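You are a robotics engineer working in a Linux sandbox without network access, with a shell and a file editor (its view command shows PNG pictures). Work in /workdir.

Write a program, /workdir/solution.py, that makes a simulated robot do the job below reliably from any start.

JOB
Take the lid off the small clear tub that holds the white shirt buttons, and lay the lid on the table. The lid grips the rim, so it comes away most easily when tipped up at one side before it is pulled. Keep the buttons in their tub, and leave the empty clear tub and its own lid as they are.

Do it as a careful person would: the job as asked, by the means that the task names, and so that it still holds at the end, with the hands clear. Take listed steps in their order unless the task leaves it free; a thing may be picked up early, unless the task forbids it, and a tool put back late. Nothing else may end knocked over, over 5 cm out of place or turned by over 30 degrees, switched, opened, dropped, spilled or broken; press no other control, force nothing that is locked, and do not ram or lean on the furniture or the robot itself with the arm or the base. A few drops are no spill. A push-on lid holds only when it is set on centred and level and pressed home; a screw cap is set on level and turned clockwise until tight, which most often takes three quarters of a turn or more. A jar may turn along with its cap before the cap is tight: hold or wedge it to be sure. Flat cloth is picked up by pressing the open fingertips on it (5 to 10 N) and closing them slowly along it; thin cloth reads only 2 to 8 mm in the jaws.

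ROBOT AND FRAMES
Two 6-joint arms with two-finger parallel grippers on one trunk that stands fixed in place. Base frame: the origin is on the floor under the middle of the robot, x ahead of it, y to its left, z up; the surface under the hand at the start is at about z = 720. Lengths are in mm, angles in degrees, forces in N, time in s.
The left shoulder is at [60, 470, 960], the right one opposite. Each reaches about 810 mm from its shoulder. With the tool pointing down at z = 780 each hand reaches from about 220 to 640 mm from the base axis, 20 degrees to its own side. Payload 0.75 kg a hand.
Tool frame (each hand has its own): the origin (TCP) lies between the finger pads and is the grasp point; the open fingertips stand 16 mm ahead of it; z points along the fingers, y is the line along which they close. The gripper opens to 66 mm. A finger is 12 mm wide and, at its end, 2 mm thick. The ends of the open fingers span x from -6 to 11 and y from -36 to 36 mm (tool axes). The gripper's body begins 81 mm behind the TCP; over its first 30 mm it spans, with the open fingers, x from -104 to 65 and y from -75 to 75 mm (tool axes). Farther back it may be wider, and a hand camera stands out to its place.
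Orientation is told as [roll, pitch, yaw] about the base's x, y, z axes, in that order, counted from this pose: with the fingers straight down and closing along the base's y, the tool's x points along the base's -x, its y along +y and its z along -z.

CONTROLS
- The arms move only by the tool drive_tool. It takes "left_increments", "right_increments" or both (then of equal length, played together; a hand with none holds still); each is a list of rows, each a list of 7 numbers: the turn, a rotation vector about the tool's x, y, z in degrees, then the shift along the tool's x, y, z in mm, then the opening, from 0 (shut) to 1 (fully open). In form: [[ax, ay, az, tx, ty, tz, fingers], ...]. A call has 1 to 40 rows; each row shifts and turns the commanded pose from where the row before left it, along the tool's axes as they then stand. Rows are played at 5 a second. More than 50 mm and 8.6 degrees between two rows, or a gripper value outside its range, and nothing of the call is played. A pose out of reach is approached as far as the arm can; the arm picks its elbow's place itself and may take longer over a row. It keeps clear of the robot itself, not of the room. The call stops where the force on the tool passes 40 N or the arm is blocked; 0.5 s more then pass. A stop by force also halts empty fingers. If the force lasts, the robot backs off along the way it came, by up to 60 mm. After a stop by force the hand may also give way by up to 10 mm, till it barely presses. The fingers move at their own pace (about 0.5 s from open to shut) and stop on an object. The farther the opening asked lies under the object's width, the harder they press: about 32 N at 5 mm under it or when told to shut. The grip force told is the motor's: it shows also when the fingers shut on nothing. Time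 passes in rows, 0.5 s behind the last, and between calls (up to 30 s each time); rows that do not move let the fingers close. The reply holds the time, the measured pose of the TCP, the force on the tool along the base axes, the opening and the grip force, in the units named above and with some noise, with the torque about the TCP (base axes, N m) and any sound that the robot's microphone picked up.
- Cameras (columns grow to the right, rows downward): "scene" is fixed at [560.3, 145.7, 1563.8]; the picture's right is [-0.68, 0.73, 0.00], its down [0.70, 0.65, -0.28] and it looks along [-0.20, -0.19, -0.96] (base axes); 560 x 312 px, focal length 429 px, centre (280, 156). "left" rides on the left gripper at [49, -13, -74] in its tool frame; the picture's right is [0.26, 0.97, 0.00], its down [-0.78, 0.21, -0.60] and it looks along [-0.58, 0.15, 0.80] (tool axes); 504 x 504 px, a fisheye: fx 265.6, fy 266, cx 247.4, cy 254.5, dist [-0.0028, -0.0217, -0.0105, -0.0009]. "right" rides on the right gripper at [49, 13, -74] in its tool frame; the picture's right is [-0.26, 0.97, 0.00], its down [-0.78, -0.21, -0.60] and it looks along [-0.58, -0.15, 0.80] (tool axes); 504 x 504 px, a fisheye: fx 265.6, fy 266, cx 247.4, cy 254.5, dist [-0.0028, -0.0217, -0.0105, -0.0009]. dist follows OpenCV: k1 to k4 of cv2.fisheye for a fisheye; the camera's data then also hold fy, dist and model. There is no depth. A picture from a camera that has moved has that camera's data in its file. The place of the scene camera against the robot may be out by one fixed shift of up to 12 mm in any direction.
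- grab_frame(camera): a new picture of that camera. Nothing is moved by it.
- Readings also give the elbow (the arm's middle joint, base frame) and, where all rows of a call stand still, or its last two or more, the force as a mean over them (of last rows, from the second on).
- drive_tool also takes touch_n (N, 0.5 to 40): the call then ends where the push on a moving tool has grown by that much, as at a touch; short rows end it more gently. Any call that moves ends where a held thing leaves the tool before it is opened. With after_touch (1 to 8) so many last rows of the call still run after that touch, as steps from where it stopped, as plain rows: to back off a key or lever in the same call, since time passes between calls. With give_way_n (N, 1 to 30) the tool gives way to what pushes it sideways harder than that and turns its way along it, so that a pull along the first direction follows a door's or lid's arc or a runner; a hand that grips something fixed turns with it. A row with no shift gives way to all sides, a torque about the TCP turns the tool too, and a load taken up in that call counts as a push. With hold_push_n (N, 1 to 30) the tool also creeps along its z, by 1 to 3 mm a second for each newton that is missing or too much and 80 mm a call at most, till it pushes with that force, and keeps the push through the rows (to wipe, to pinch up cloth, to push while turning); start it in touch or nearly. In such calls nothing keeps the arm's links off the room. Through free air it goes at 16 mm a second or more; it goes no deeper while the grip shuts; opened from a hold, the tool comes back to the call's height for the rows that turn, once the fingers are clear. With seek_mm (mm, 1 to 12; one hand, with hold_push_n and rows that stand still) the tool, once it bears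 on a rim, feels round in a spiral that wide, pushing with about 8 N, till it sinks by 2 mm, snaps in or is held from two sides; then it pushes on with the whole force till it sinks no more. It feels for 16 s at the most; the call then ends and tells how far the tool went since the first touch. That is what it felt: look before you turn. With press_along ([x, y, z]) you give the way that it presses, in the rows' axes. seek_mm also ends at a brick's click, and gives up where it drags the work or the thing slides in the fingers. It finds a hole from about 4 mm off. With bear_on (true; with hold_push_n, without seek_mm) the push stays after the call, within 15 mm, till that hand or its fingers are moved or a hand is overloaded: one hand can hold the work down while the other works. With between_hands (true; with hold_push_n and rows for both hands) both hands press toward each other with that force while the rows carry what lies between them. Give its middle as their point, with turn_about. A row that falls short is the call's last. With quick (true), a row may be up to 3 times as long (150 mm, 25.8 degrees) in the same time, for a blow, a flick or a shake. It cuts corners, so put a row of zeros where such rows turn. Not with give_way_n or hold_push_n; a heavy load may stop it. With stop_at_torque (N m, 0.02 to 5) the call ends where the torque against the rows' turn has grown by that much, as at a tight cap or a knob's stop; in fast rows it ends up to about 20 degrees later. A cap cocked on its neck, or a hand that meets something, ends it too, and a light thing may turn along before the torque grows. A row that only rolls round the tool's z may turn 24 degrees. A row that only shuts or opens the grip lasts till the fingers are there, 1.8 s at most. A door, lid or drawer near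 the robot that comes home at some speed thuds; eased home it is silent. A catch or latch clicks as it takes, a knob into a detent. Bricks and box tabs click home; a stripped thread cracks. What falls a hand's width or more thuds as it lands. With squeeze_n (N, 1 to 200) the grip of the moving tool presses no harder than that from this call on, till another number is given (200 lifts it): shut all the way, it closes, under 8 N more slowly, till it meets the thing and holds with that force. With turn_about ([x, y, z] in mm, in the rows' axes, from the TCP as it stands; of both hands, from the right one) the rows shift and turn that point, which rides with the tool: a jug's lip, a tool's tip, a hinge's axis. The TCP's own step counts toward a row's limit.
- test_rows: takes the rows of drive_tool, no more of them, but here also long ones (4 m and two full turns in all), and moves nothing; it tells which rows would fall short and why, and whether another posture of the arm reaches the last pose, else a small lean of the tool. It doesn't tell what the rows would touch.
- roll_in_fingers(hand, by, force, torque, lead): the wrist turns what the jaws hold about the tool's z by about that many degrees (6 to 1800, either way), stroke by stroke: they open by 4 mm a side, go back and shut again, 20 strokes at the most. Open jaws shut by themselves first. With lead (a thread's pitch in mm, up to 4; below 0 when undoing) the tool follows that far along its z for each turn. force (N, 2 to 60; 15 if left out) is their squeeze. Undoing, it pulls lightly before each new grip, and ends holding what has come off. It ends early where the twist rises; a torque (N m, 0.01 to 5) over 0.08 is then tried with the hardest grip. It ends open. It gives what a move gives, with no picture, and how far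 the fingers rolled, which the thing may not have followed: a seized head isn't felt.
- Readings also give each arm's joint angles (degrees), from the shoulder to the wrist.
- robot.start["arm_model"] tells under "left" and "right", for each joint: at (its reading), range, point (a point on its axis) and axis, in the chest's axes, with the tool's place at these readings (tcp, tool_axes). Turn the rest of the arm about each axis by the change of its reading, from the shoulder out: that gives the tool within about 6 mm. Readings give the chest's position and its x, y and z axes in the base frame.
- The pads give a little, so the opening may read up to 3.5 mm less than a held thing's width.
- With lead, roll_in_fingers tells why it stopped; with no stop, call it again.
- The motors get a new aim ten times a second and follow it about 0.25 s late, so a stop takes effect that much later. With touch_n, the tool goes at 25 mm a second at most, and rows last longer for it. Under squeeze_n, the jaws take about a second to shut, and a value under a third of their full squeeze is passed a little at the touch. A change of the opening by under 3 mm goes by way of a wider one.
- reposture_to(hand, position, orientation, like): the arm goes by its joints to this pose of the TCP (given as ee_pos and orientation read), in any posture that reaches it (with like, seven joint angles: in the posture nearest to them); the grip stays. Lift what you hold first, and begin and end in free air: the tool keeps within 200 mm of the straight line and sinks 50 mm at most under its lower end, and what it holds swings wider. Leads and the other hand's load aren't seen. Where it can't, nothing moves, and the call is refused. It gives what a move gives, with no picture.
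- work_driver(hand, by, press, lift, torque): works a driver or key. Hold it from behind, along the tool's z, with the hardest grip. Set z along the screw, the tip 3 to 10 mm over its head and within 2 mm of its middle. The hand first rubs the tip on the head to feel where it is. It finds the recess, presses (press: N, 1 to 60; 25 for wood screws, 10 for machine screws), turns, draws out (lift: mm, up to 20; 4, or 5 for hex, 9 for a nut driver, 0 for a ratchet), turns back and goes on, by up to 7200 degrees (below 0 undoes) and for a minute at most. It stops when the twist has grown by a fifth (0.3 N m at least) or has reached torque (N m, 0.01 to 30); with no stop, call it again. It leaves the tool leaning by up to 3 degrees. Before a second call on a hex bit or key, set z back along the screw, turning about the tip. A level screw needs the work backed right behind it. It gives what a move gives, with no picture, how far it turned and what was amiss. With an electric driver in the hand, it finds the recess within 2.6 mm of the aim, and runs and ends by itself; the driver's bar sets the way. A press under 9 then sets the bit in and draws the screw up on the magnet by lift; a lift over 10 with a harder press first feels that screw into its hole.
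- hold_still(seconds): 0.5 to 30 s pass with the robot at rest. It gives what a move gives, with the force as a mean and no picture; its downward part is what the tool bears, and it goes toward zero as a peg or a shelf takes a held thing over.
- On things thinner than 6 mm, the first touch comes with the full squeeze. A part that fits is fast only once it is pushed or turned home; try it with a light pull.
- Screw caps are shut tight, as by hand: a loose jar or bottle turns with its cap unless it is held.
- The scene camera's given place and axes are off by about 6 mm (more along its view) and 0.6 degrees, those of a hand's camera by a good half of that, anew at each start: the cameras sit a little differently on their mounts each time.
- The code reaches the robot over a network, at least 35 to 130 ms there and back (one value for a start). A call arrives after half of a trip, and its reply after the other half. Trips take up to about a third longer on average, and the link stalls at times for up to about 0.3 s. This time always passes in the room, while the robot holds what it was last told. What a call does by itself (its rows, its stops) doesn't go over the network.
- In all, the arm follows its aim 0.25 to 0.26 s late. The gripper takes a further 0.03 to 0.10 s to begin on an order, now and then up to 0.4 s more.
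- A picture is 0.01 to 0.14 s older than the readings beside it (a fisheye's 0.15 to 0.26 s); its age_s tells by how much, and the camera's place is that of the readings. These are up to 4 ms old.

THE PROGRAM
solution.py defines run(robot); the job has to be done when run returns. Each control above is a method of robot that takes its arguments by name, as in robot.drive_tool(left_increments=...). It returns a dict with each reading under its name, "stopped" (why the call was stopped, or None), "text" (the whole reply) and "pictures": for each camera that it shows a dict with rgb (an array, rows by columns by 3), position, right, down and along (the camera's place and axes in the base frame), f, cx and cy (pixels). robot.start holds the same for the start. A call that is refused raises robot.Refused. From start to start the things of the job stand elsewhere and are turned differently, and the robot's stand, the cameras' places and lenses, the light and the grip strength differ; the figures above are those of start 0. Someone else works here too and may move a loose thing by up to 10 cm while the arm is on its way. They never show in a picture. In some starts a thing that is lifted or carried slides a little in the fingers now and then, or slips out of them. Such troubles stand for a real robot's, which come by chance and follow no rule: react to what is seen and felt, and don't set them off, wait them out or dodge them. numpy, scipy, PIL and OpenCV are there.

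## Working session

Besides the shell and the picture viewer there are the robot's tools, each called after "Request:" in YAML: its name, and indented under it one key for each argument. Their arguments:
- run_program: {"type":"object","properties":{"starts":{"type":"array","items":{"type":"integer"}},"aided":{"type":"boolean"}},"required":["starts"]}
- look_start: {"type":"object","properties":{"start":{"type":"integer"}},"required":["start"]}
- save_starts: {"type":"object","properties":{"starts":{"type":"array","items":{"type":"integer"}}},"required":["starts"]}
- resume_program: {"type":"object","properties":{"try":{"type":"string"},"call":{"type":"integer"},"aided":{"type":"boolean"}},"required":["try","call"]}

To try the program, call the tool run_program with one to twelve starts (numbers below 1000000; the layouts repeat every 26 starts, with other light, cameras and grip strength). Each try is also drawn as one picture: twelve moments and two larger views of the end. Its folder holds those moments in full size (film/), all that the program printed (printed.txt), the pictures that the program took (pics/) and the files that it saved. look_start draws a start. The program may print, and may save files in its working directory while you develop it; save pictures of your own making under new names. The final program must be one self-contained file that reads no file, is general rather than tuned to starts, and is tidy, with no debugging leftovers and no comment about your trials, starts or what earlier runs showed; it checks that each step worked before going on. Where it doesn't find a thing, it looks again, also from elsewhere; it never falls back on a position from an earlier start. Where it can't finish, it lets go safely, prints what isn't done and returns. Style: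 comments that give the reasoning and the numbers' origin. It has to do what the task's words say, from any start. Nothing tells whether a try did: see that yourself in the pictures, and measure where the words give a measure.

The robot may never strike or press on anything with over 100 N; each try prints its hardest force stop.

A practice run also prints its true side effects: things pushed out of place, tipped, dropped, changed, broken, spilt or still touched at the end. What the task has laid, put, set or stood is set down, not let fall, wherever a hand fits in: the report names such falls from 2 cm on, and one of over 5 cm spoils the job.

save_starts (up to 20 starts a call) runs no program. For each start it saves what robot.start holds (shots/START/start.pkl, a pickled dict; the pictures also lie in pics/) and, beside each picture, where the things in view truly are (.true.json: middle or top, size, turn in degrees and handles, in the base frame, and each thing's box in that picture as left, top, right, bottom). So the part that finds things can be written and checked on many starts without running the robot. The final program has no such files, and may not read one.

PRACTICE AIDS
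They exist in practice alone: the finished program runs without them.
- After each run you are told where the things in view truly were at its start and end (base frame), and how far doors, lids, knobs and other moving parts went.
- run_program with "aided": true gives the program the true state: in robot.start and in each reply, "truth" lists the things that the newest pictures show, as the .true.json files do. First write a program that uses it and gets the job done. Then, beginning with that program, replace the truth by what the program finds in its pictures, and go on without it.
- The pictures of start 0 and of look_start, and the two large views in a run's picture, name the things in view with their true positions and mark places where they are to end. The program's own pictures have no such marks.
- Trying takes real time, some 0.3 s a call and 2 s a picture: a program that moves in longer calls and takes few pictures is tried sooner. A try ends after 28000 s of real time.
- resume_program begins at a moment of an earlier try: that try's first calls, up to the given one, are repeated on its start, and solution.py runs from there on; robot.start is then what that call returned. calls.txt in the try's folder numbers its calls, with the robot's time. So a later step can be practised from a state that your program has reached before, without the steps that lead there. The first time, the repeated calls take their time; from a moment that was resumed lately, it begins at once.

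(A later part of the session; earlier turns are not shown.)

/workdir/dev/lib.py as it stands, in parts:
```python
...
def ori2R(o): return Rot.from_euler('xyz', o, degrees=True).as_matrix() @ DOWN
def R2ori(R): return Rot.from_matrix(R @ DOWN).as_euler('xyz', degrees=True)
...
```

View /workdir/pics/a.png

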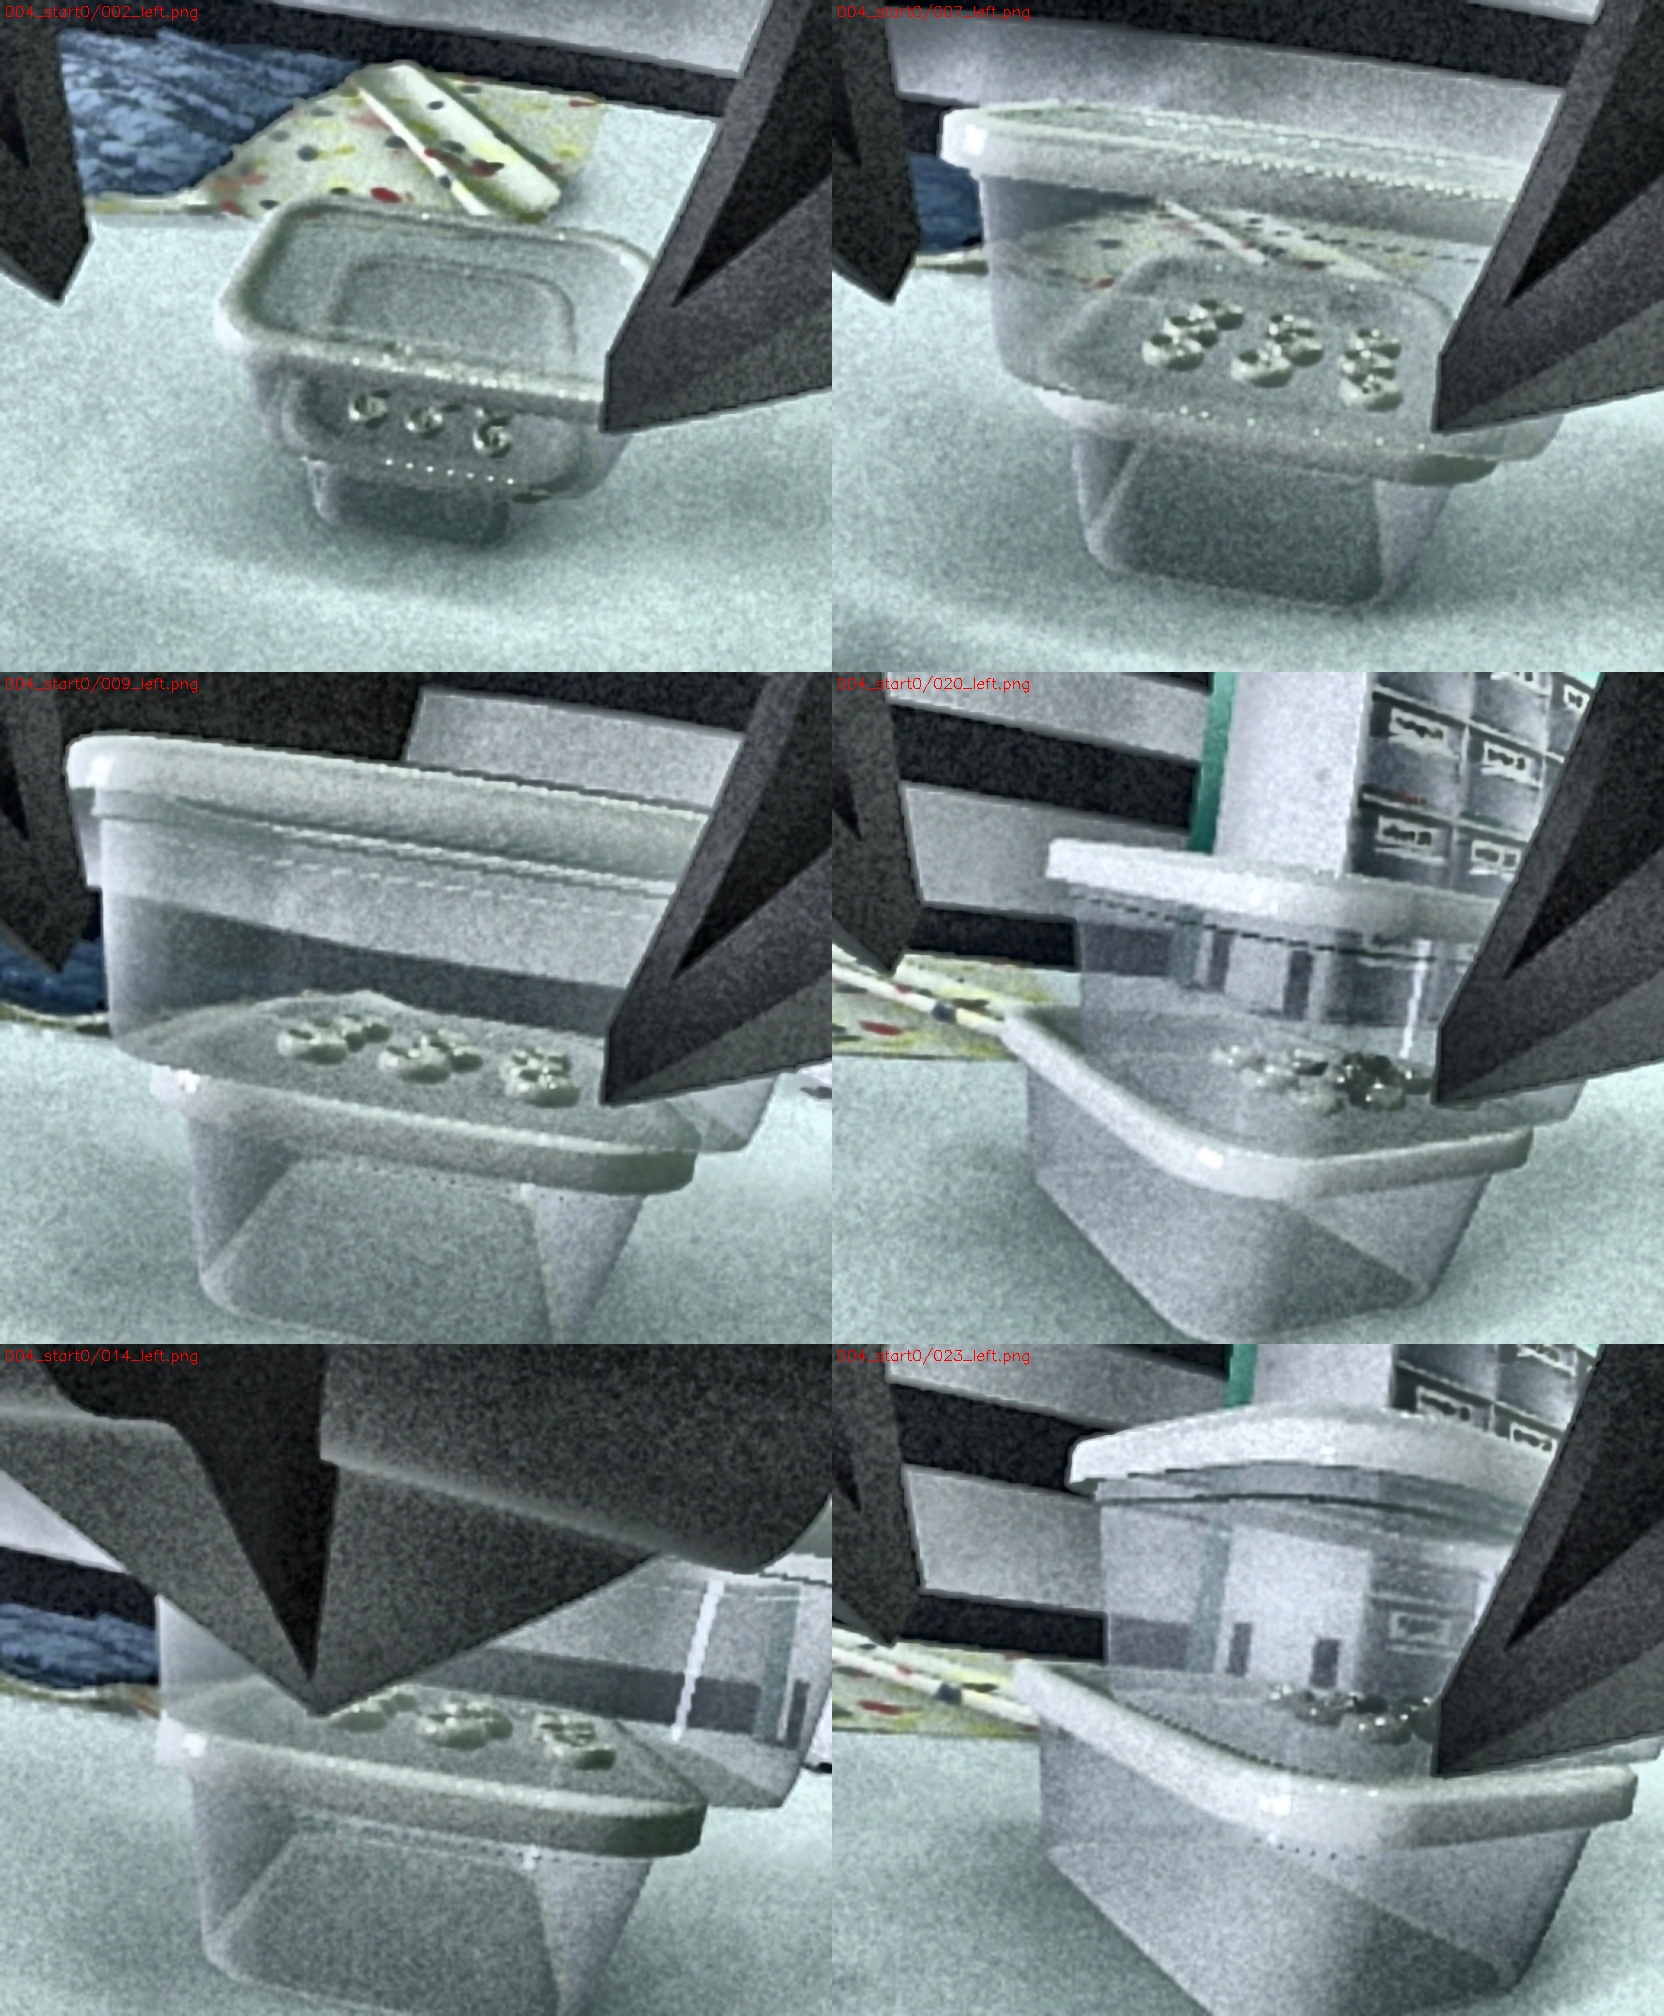

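View /workdir/pics/b.png

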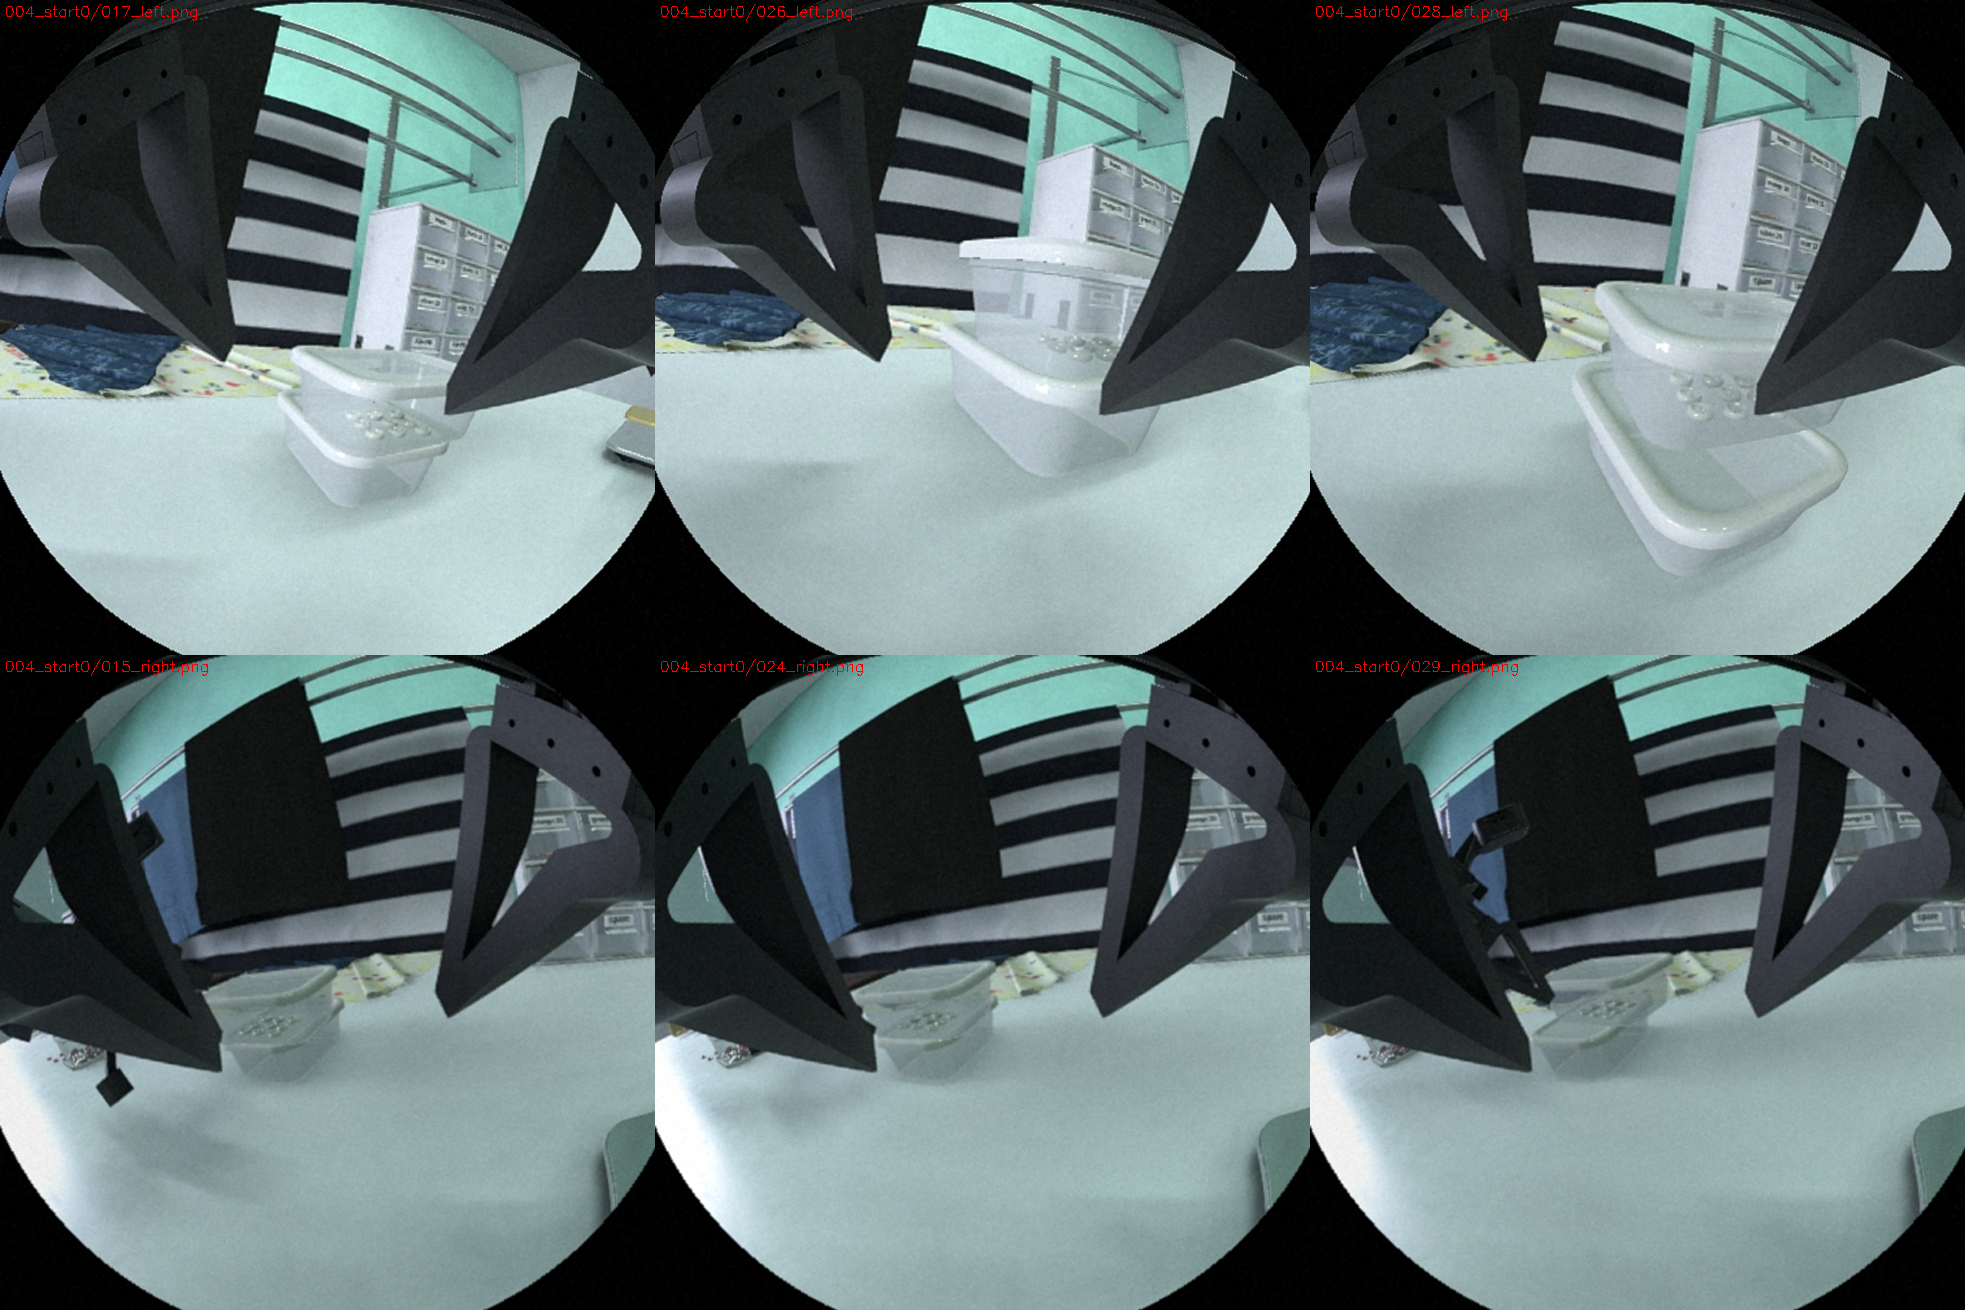

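```bash
cd /workdir; cat > dev/geo.py <<'E'
import numpy as np, cv2, json
from scipy.spatial.transform import Rotation as Rot
def load(f):
    c=json.load(open(f+'.json')); c['bgr']=cv2.imread(f+'.png'); c['rgb']=c['bgr'][...,::-1].copy(); return c
def camR(c):
    return Rot.from_matrix(np.column_stack([c['right'],c['down'],c['along']])).as_matrix()
def projc(c,Q):
    if c.get('model')=='fisheye':
        r=np.hypot(Q[...,0],Q[...,1])+1e-9; th=np.arctan2(r,Q[...,2]); k=c['dist']
        td=th*(1+k[0]*th**2+k[1]*th**4+k[2]*th**6+k[3]*th**8)
        return np.stack([c['cx']+c['f']*td*Q[...,0]/r,c['cy']+c['fy']*td*Q[...,1]/r],-1)
    return np.stack([c['cx']+c['f']*Q[...,0]/Q[...,2],c['cy']+c['f']*Q[...,1]/Q[...,2]],-1)
def proj(c,P): return projc(c,(np.asarray(P)-c['position'])@camR(c))
def rrect(a,b,r,z,n=10,m=12):
    out=[]
    cs=[(a-r,b-r),(-(a-r),b-r),(-(a-r),-(b-r)),(a-r,-(b-r))]
    for k,(x,y) in enumerate(cs):
        t=np.radians(k*90+np.linspace(0,90,n))
        arc=np.column_stack([x+r*np.cos(t),y+r*np.sin(t)]); out.append(arc)
        x2,y2=cs[(k+1)%4]; e=np.array([x2+r*np.cos(t[-1]),y2+r*np.sin(t[-1])])
        out.append(arc[-1]+np.linspace(0,1,m+2)[1:-1,None]*(e-arc[-1]))
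    o=np.vstack(out); return np.column_stack([o,np.full(len(o),z)])
def enh(im):
    l=cv2.cvtColor(im,cv2.COLOR_BGR2LAB); l[...,0]=cv2.createCLAHE(2,(3,3)).apply(l[...,0]); return cv2.cvtColor(l,cv2.COLOR_LAB2BGR)
E
cat > /tmp/b.py <<'E'
import sys; sys.path.insert(0,'dev')
from geo import *
d='runs/004_start0/pics/'
for nm,box in [('009_left',(80,90,350,320)),('020_left',(100,90,320,290)),('028_left',(80,50,320,310))]:
    c=load(d+nm); S=6
    im=cv2.resize(c['bgr'][box[1]:box[3],box[0]:box[2]],None,fx=S,fy=S,interpolation=cv2.INTER_CUBIC); im=enh(cv2.GaussianBlur(im,(0,0),2))
    for x in range(box[0],box[2],10):
        for y in range(box[1],box[3],10):
            cv2.circle(im,(int((x-box[0]+.5)*S),int((y-box[1]+.5)*S)),1,(0,0,255),-1)
        cv2.putText(im,str(x),(int((x-box[0])*S)-10,14),0,0.45,(0,0,255),1)
    for y in range(box[1],box[3],10): cv2.putText(im,str(y),(0,int((y-box[1]+1)*S)),0,0.45,(0,0,255),1)
    cv2.imwrite(f'pics/z_{nm}.png',im)
E
python3 /tmp/b.py
```

```text
(no output)
```

View /workdir/pics/z_009_left.png

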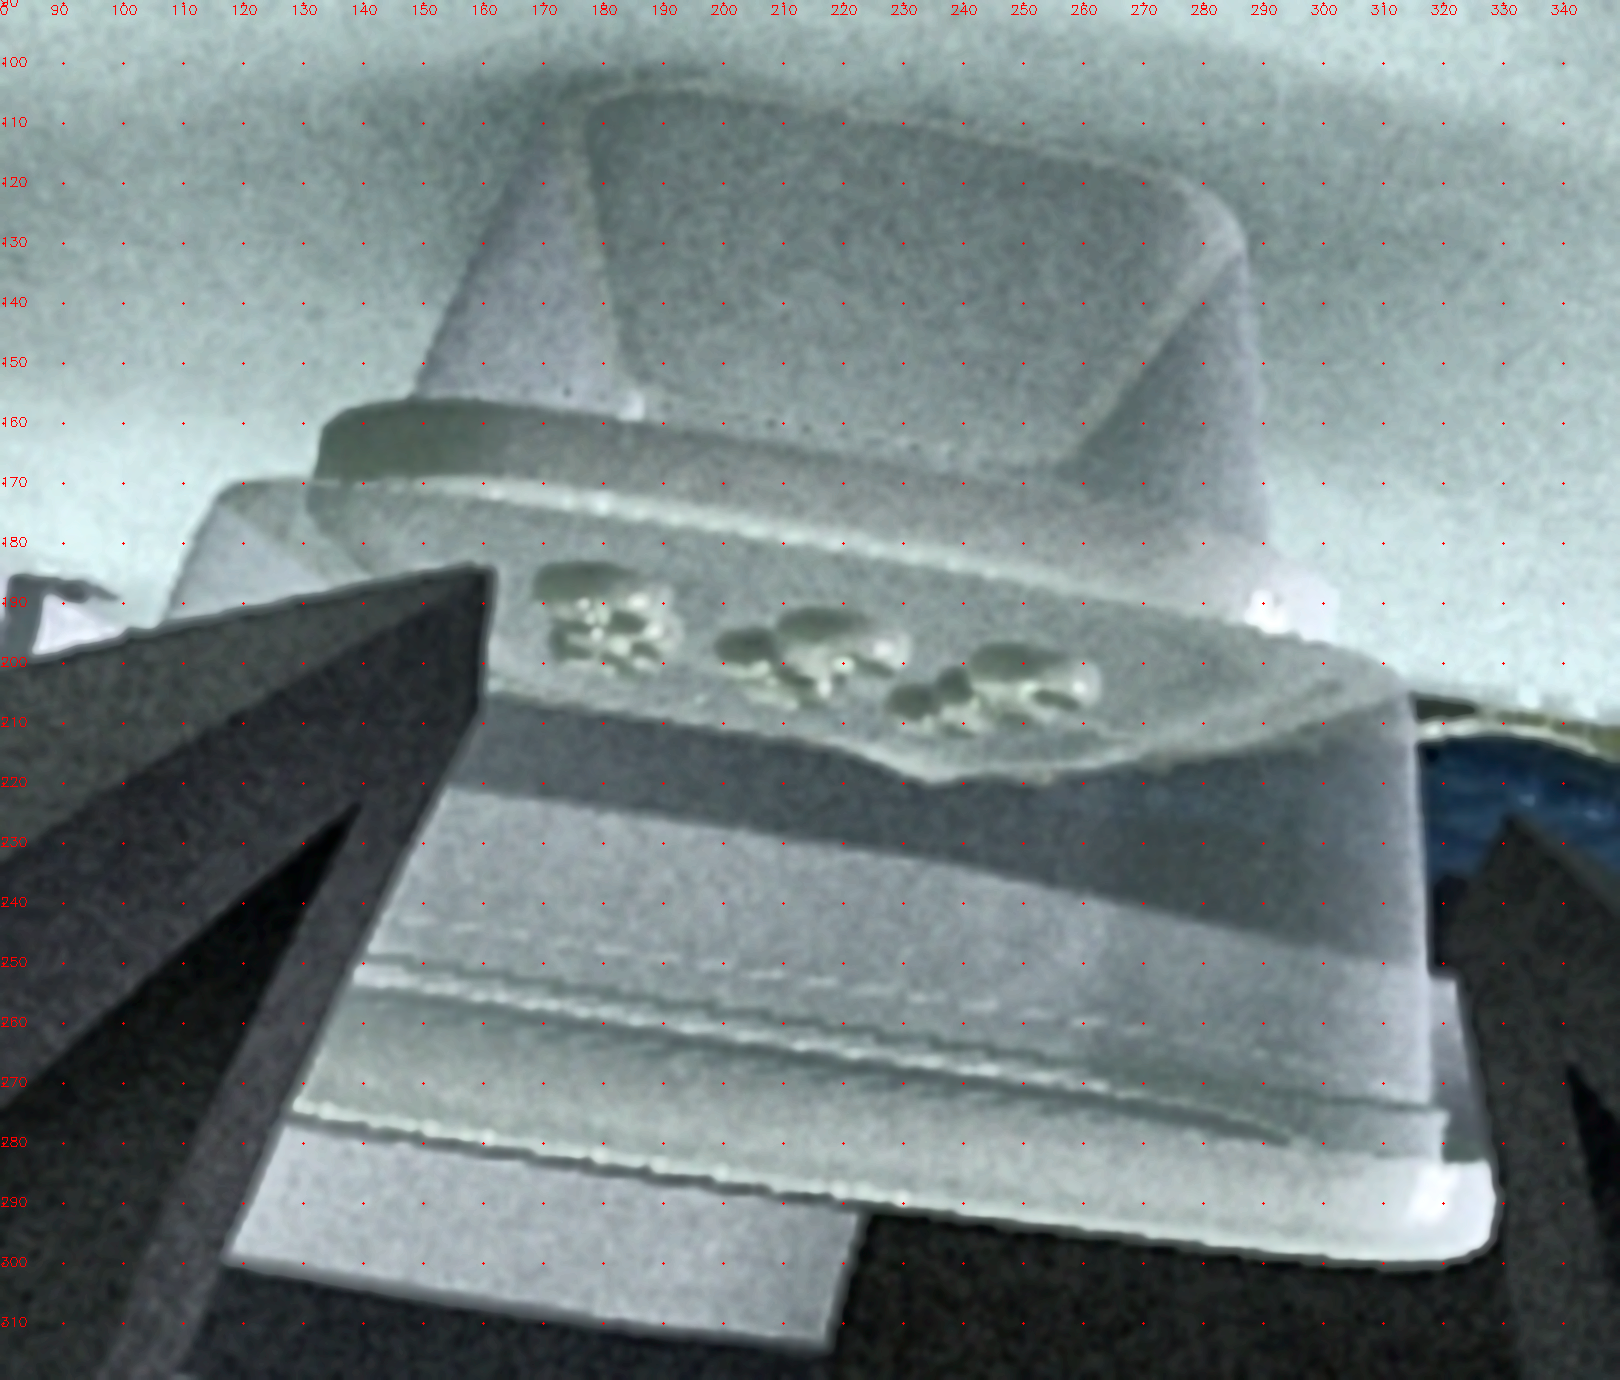

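View /workdir/pics/z_028_left.png

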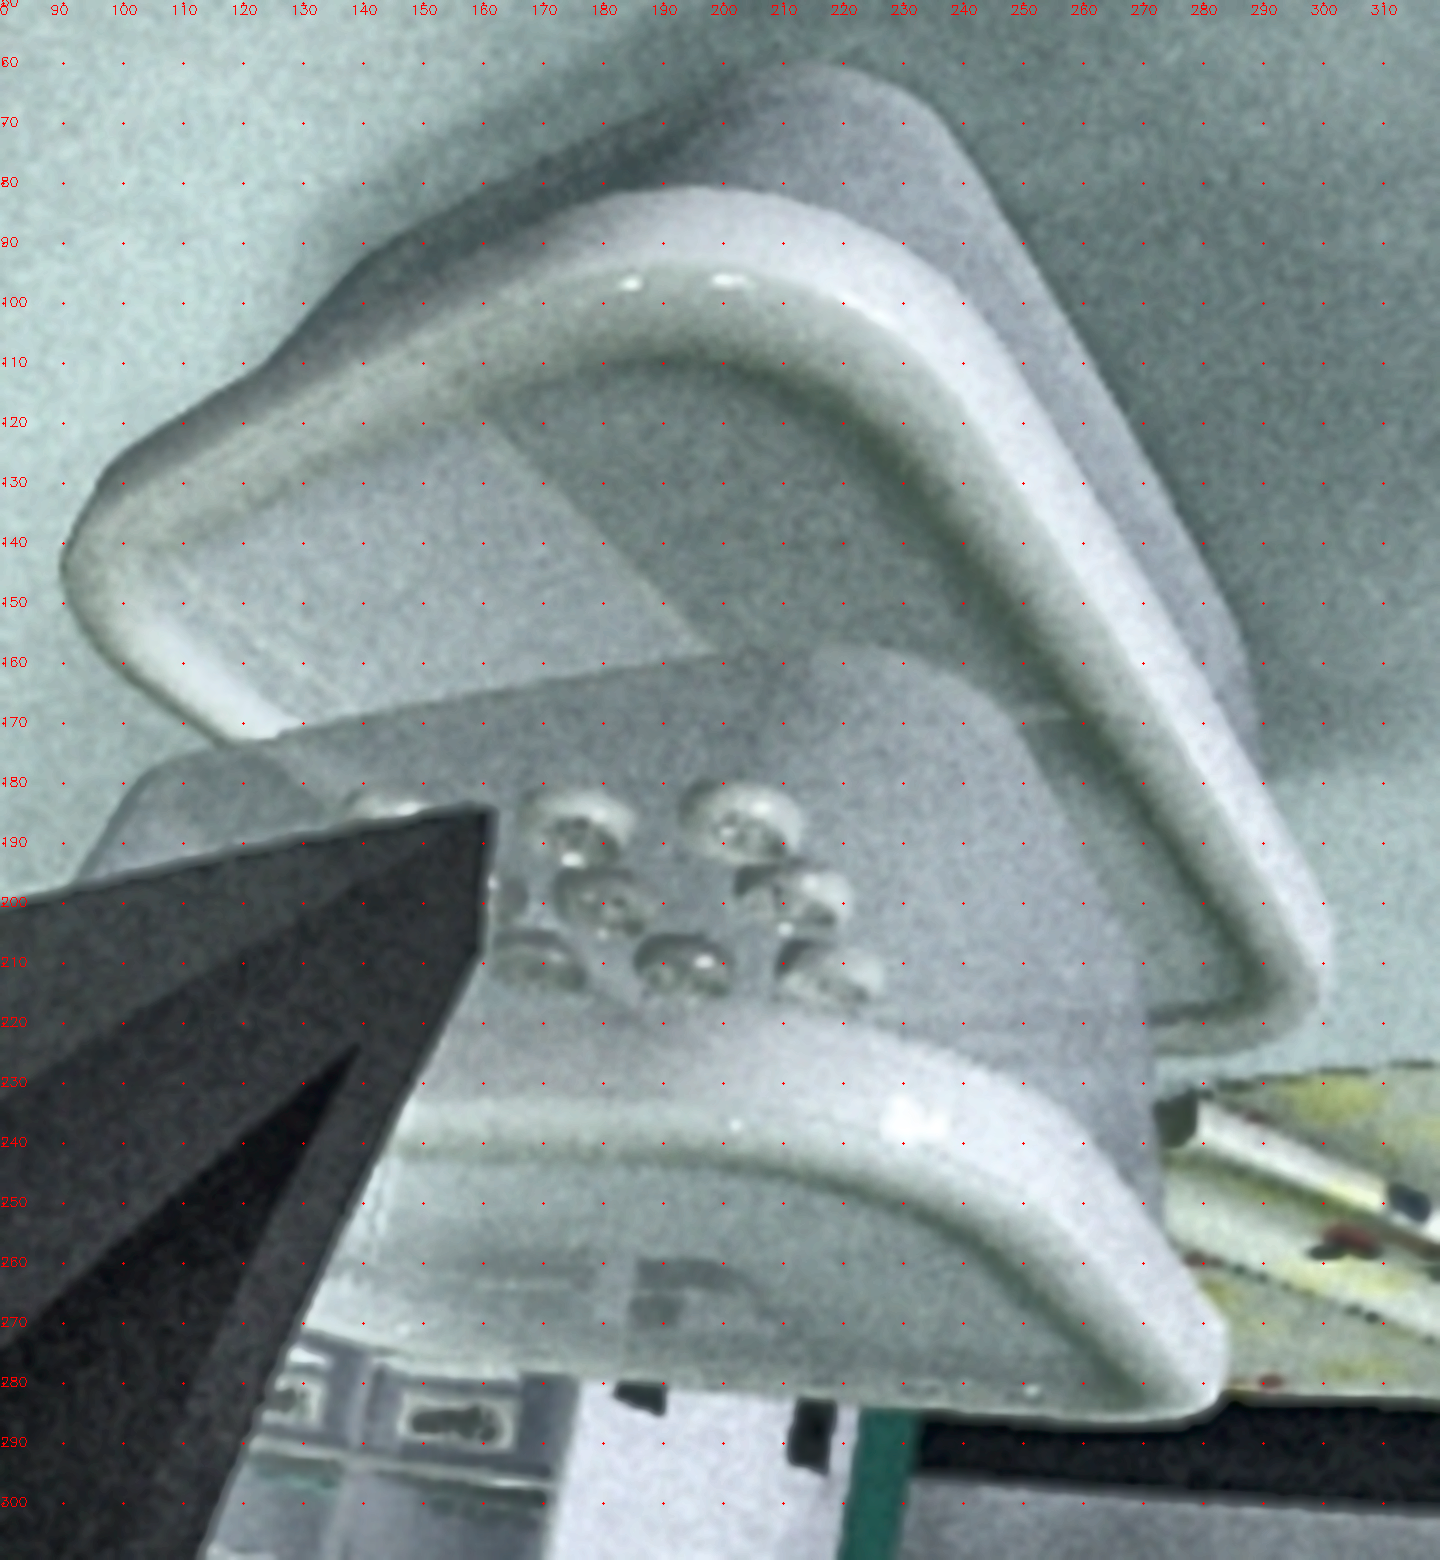

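```bash
cd /workdir; cat > /tmp/c.py <<'E'
import sys; sys.path.insert(0,'dev')
from geo import *
from scipy.optimize import least_squares
d='runs/004_start0/pics/'
def T(P,x,y,yaw): return Rot.from_euler('z',yaw,degrees=True).apply(P)+[x,y,0]
def dist(pts,poly,hull=False):
    if hull: poly=poly[cv2.convexHull(poly.astype(np.float32),returnPoints=False)[:,0]]
    A=poly;B=np.roll(poly,-1,0);o=[]
    for p in np.array(pts,float):
        t=np.clip(((p-A)*(B-A)).sum(1)/(((B-A)**2).sum(1)+1e-12),0,1); D=p-(A+t[:,None]*(B-A)); k=np.argmin((D**2).sum(1)); e=(B-A)[k]
        o.append(np.linalg.norm(D[k])*np.sign(e[0]*D[k][1]-e[1]*D[k][0]))
    return o
obs={'009_left':((560,79,0),dict(ul=[(230,291),(260,295),(290,299),(310,300.5),(322,299.5),(328,290)],ll=[(150,156),(170,157.5),(200,160.5),(135,159),(132,168),(303,192)],
  lt=[(200,102),(230,108),(260,114.5),(280,120),(286,127),(172,107),(160,129),(150,152),(289,150),(291,176)],ut=[(125,169),(160,169.5),(200,175),(250,185),(300,196),(312,202),(117,171.5),(108,190),(316,220),(317.5,245),(318.3,270)])),
 '028_left':((597,62,-7),dict(ul=[(160,278),(200,282),(240,285.5),(265,286.5),(280,284),(284,274),(277,260),(240,225),(200,218.5)],ll=[(90,144),(98,128),(110,119),(100,161),(114,172),(180,83),(200,80.5),(220,85),(240,97),(260,128),(280,164),(296,195),(301,210),(294,221),(278,225)],
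  lt=[(130,104),(145,90),(170,77),(215,60),(230,63),(240,72),(260,105),(280,143),(288,162)],ut=[(95,192),(104,179),(140,169.5),(180,161.5),(215,157),(235,161),(248,170),(262,197),(270,220),(273,250)]))}
cams={k:load(d+k) for k in obs}
def model(x,i,k):
    rl,ins,rb,it=x[:4]; p=x[4+6*i:10+6*i]; c=cams[k]
    R=Rot.from_rotvec(p[:3]/100).as_matrix()@camR(c); pos=np.array(c['position'])+p[3:]
    pr=lambda P:projc(c,(P-pos)@R)
    lid=np.vstack([rrect(43,58,rl,34.8),rrect(43,58,rl,41.5)]); tub=np.vstack([rrect(40-ins,55-ins,rb,0),rrect(40-it,55-it,rl-3-it,32)])
    u=obs[k][0]
    return dict(ul=pr(T(lid,*u)+[0,0,762]),ut=pr(T(tub,*u)+[0,0,762]),ll=pr(T(lid,590,80,90)+[0,0,720]),lt=pr(T(tub,590,80,90)+[0,0,720]))
def f(x):
    r=[]
    for i,k in enumerate(obs):
        m=model(x,i,k)
        for n,p in obs[k][1].items(): r+=dist(p,m[n],True)
        r+=list(x[4+6*i:10+6*i]*0.02)
    return np.array(r)
s=least_squares(f,[16,5,10,1]+[0]*12,loss='soft_l1'); print(np.round(s.x,1),np.round(s.fun,1))
ims=[]
for i,k in enumerate(obs):
    im=cv2.resize(cams[k]['bgr'],None,fx=3,fy=3,interpolation=cv2.INTER_CUBIC)
    for n,p in model(s.x,i,k).items():
        for q in p: cv2.circle(im,tuple(((q+.5)*3).astype(int)),1,(0,0,255),-1)
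    ims.append(im[150:950,200:1050])
cv2.imwrite('pics/a.png',np.hstack(ims))
E
python3 /tmp/c.py
cat > dev/kin.py <<'E'
import numpy as np
from scipy.spatial.transform import Rotation as Rot
class Arm:
    def __init__(s,m,chest=(0,0,960)):
        s.at=np.array(m['at']); s.rng=np.array(m['range']); s.pt=np.array(m['point'])+chest; s.ax=np.array(m['axis'])
        s.tcp=np.array(m['tcp'])+chest; s.R=Rot.from_matrix(np.array(m['tool_axes']).T).as_matrix()
        s.J=[i for i in range(7) if np.linalg.norm(s.ax[i])>.5]
    def fk(s,q,jac=False):
        R=np.eye(3);t=np.zeros(3);P=[];A=[]
        for i in s.J:
            P.append(R@s.pt[i]+t);A.append(R@s.ax[i])
            Q=Rot.from_rotvec(s.ax[i]*np.radians(q[i]-s.at[i])).as_matrix()
            t=R@(s.pt[i]-Q@s.pt[i])+t; R=R@Q
        p=R@s.tcp+t
        if jac: return p,R@s.R,np.array([[*np.cross(a,p-o),*a] for a,o in zip(A,P)]).T,np.array(P)
        return p,R@s.R
    def ik(s,p,R,q0):
        q=np.array(q0,float)
        for it in range(100):
            pp,RR,J,_=s.fk(q,True); e=np.r_[p-pp,200*Rot.from_matrix(R@RR.T).as_rotvec()]
            if np.linalg.norm(e)<.05: break
            J=J.copy();J[3:]*=200
            dq=np.degrees(np.linalg.solve(J.T@J+25*np.eye(6),J.T@e)); dq*=min(1,15/np.abs(dq).max())
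            q[s.J]+=dq; q=np.clip(q,s.rng[:,0],s.rng[:,1])
        return q,np.linalg.norm(e)
E
python3 -c "
import sys; sys.path.insert(0,'dev')
from kin import *; from lib import *
st=pickle.load(open('shots/0/start.pkl','rb'))
a=Arm(st['arm_model']['left'])
print(a.R, ori2R(st['left_orientation']))
p,R=a.fk([54.9, 49.0, 0.0, 85.7, -83.8, 42.3, 121.3]); print(p,R2ori(R))
"
```

```text
[20.4  8.2 13.2  2.6  6.1  0.2  5.2 13.8  8.3 -0.2 -0.  -6.4  0.2 17.2
  3.9  0.1] [ 0.2 -0.2 -0.9 -0.6  0.3  0.7 -0.   0.4 -1.2 -0.5 -0.3 -0.4 -0.   0.6
  0.5 -0.5  0.5 -0.5 -1.   0.6  0.   0.6  2.2 -0.8 -1.4 -0.6 -0.5  0.7
  2.1  0.5 -0.7 -0.6  0.3  0.1  0.   0.1  0.3  0.2 -0.  -1.  -0.8 -0.6
  0.2  1.1 -0.6 -0.2 -0.7  1.   0.1  0.8  0.9  0.7  0.  -0.1 -0.5 -0.2
 -0.2  0.7  0.8  1.  -0.2  1.7  1.3 -0.7  0.6  0.6 -0.3 -0.9 -0.4 -0.9
 -0.6 -1.6 -0.9 -0.1  1.  -0.2 -0.2  0.7  0.9  1.   0.2 -0.1 -0.  -0.1
  0.   0.3  0.1  0. ]
[[-0.99994261  0.00158388 -0.01059551]
 [ 0.00151656  0.99997864  0.00635831]
 [ 0.01060536  0.00634187 -0.99992365]] [[-0.99994365  0.00181839 -0.01045933]
 [ 0.00174523  0.99997398  0.00699953]
 [ 0.01047178  0.00698088 -0.9999208 ]]
[499.06768313  77.55410396 786.62703556] [ -1.17352764 -55.15402654   1.17015766]
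```

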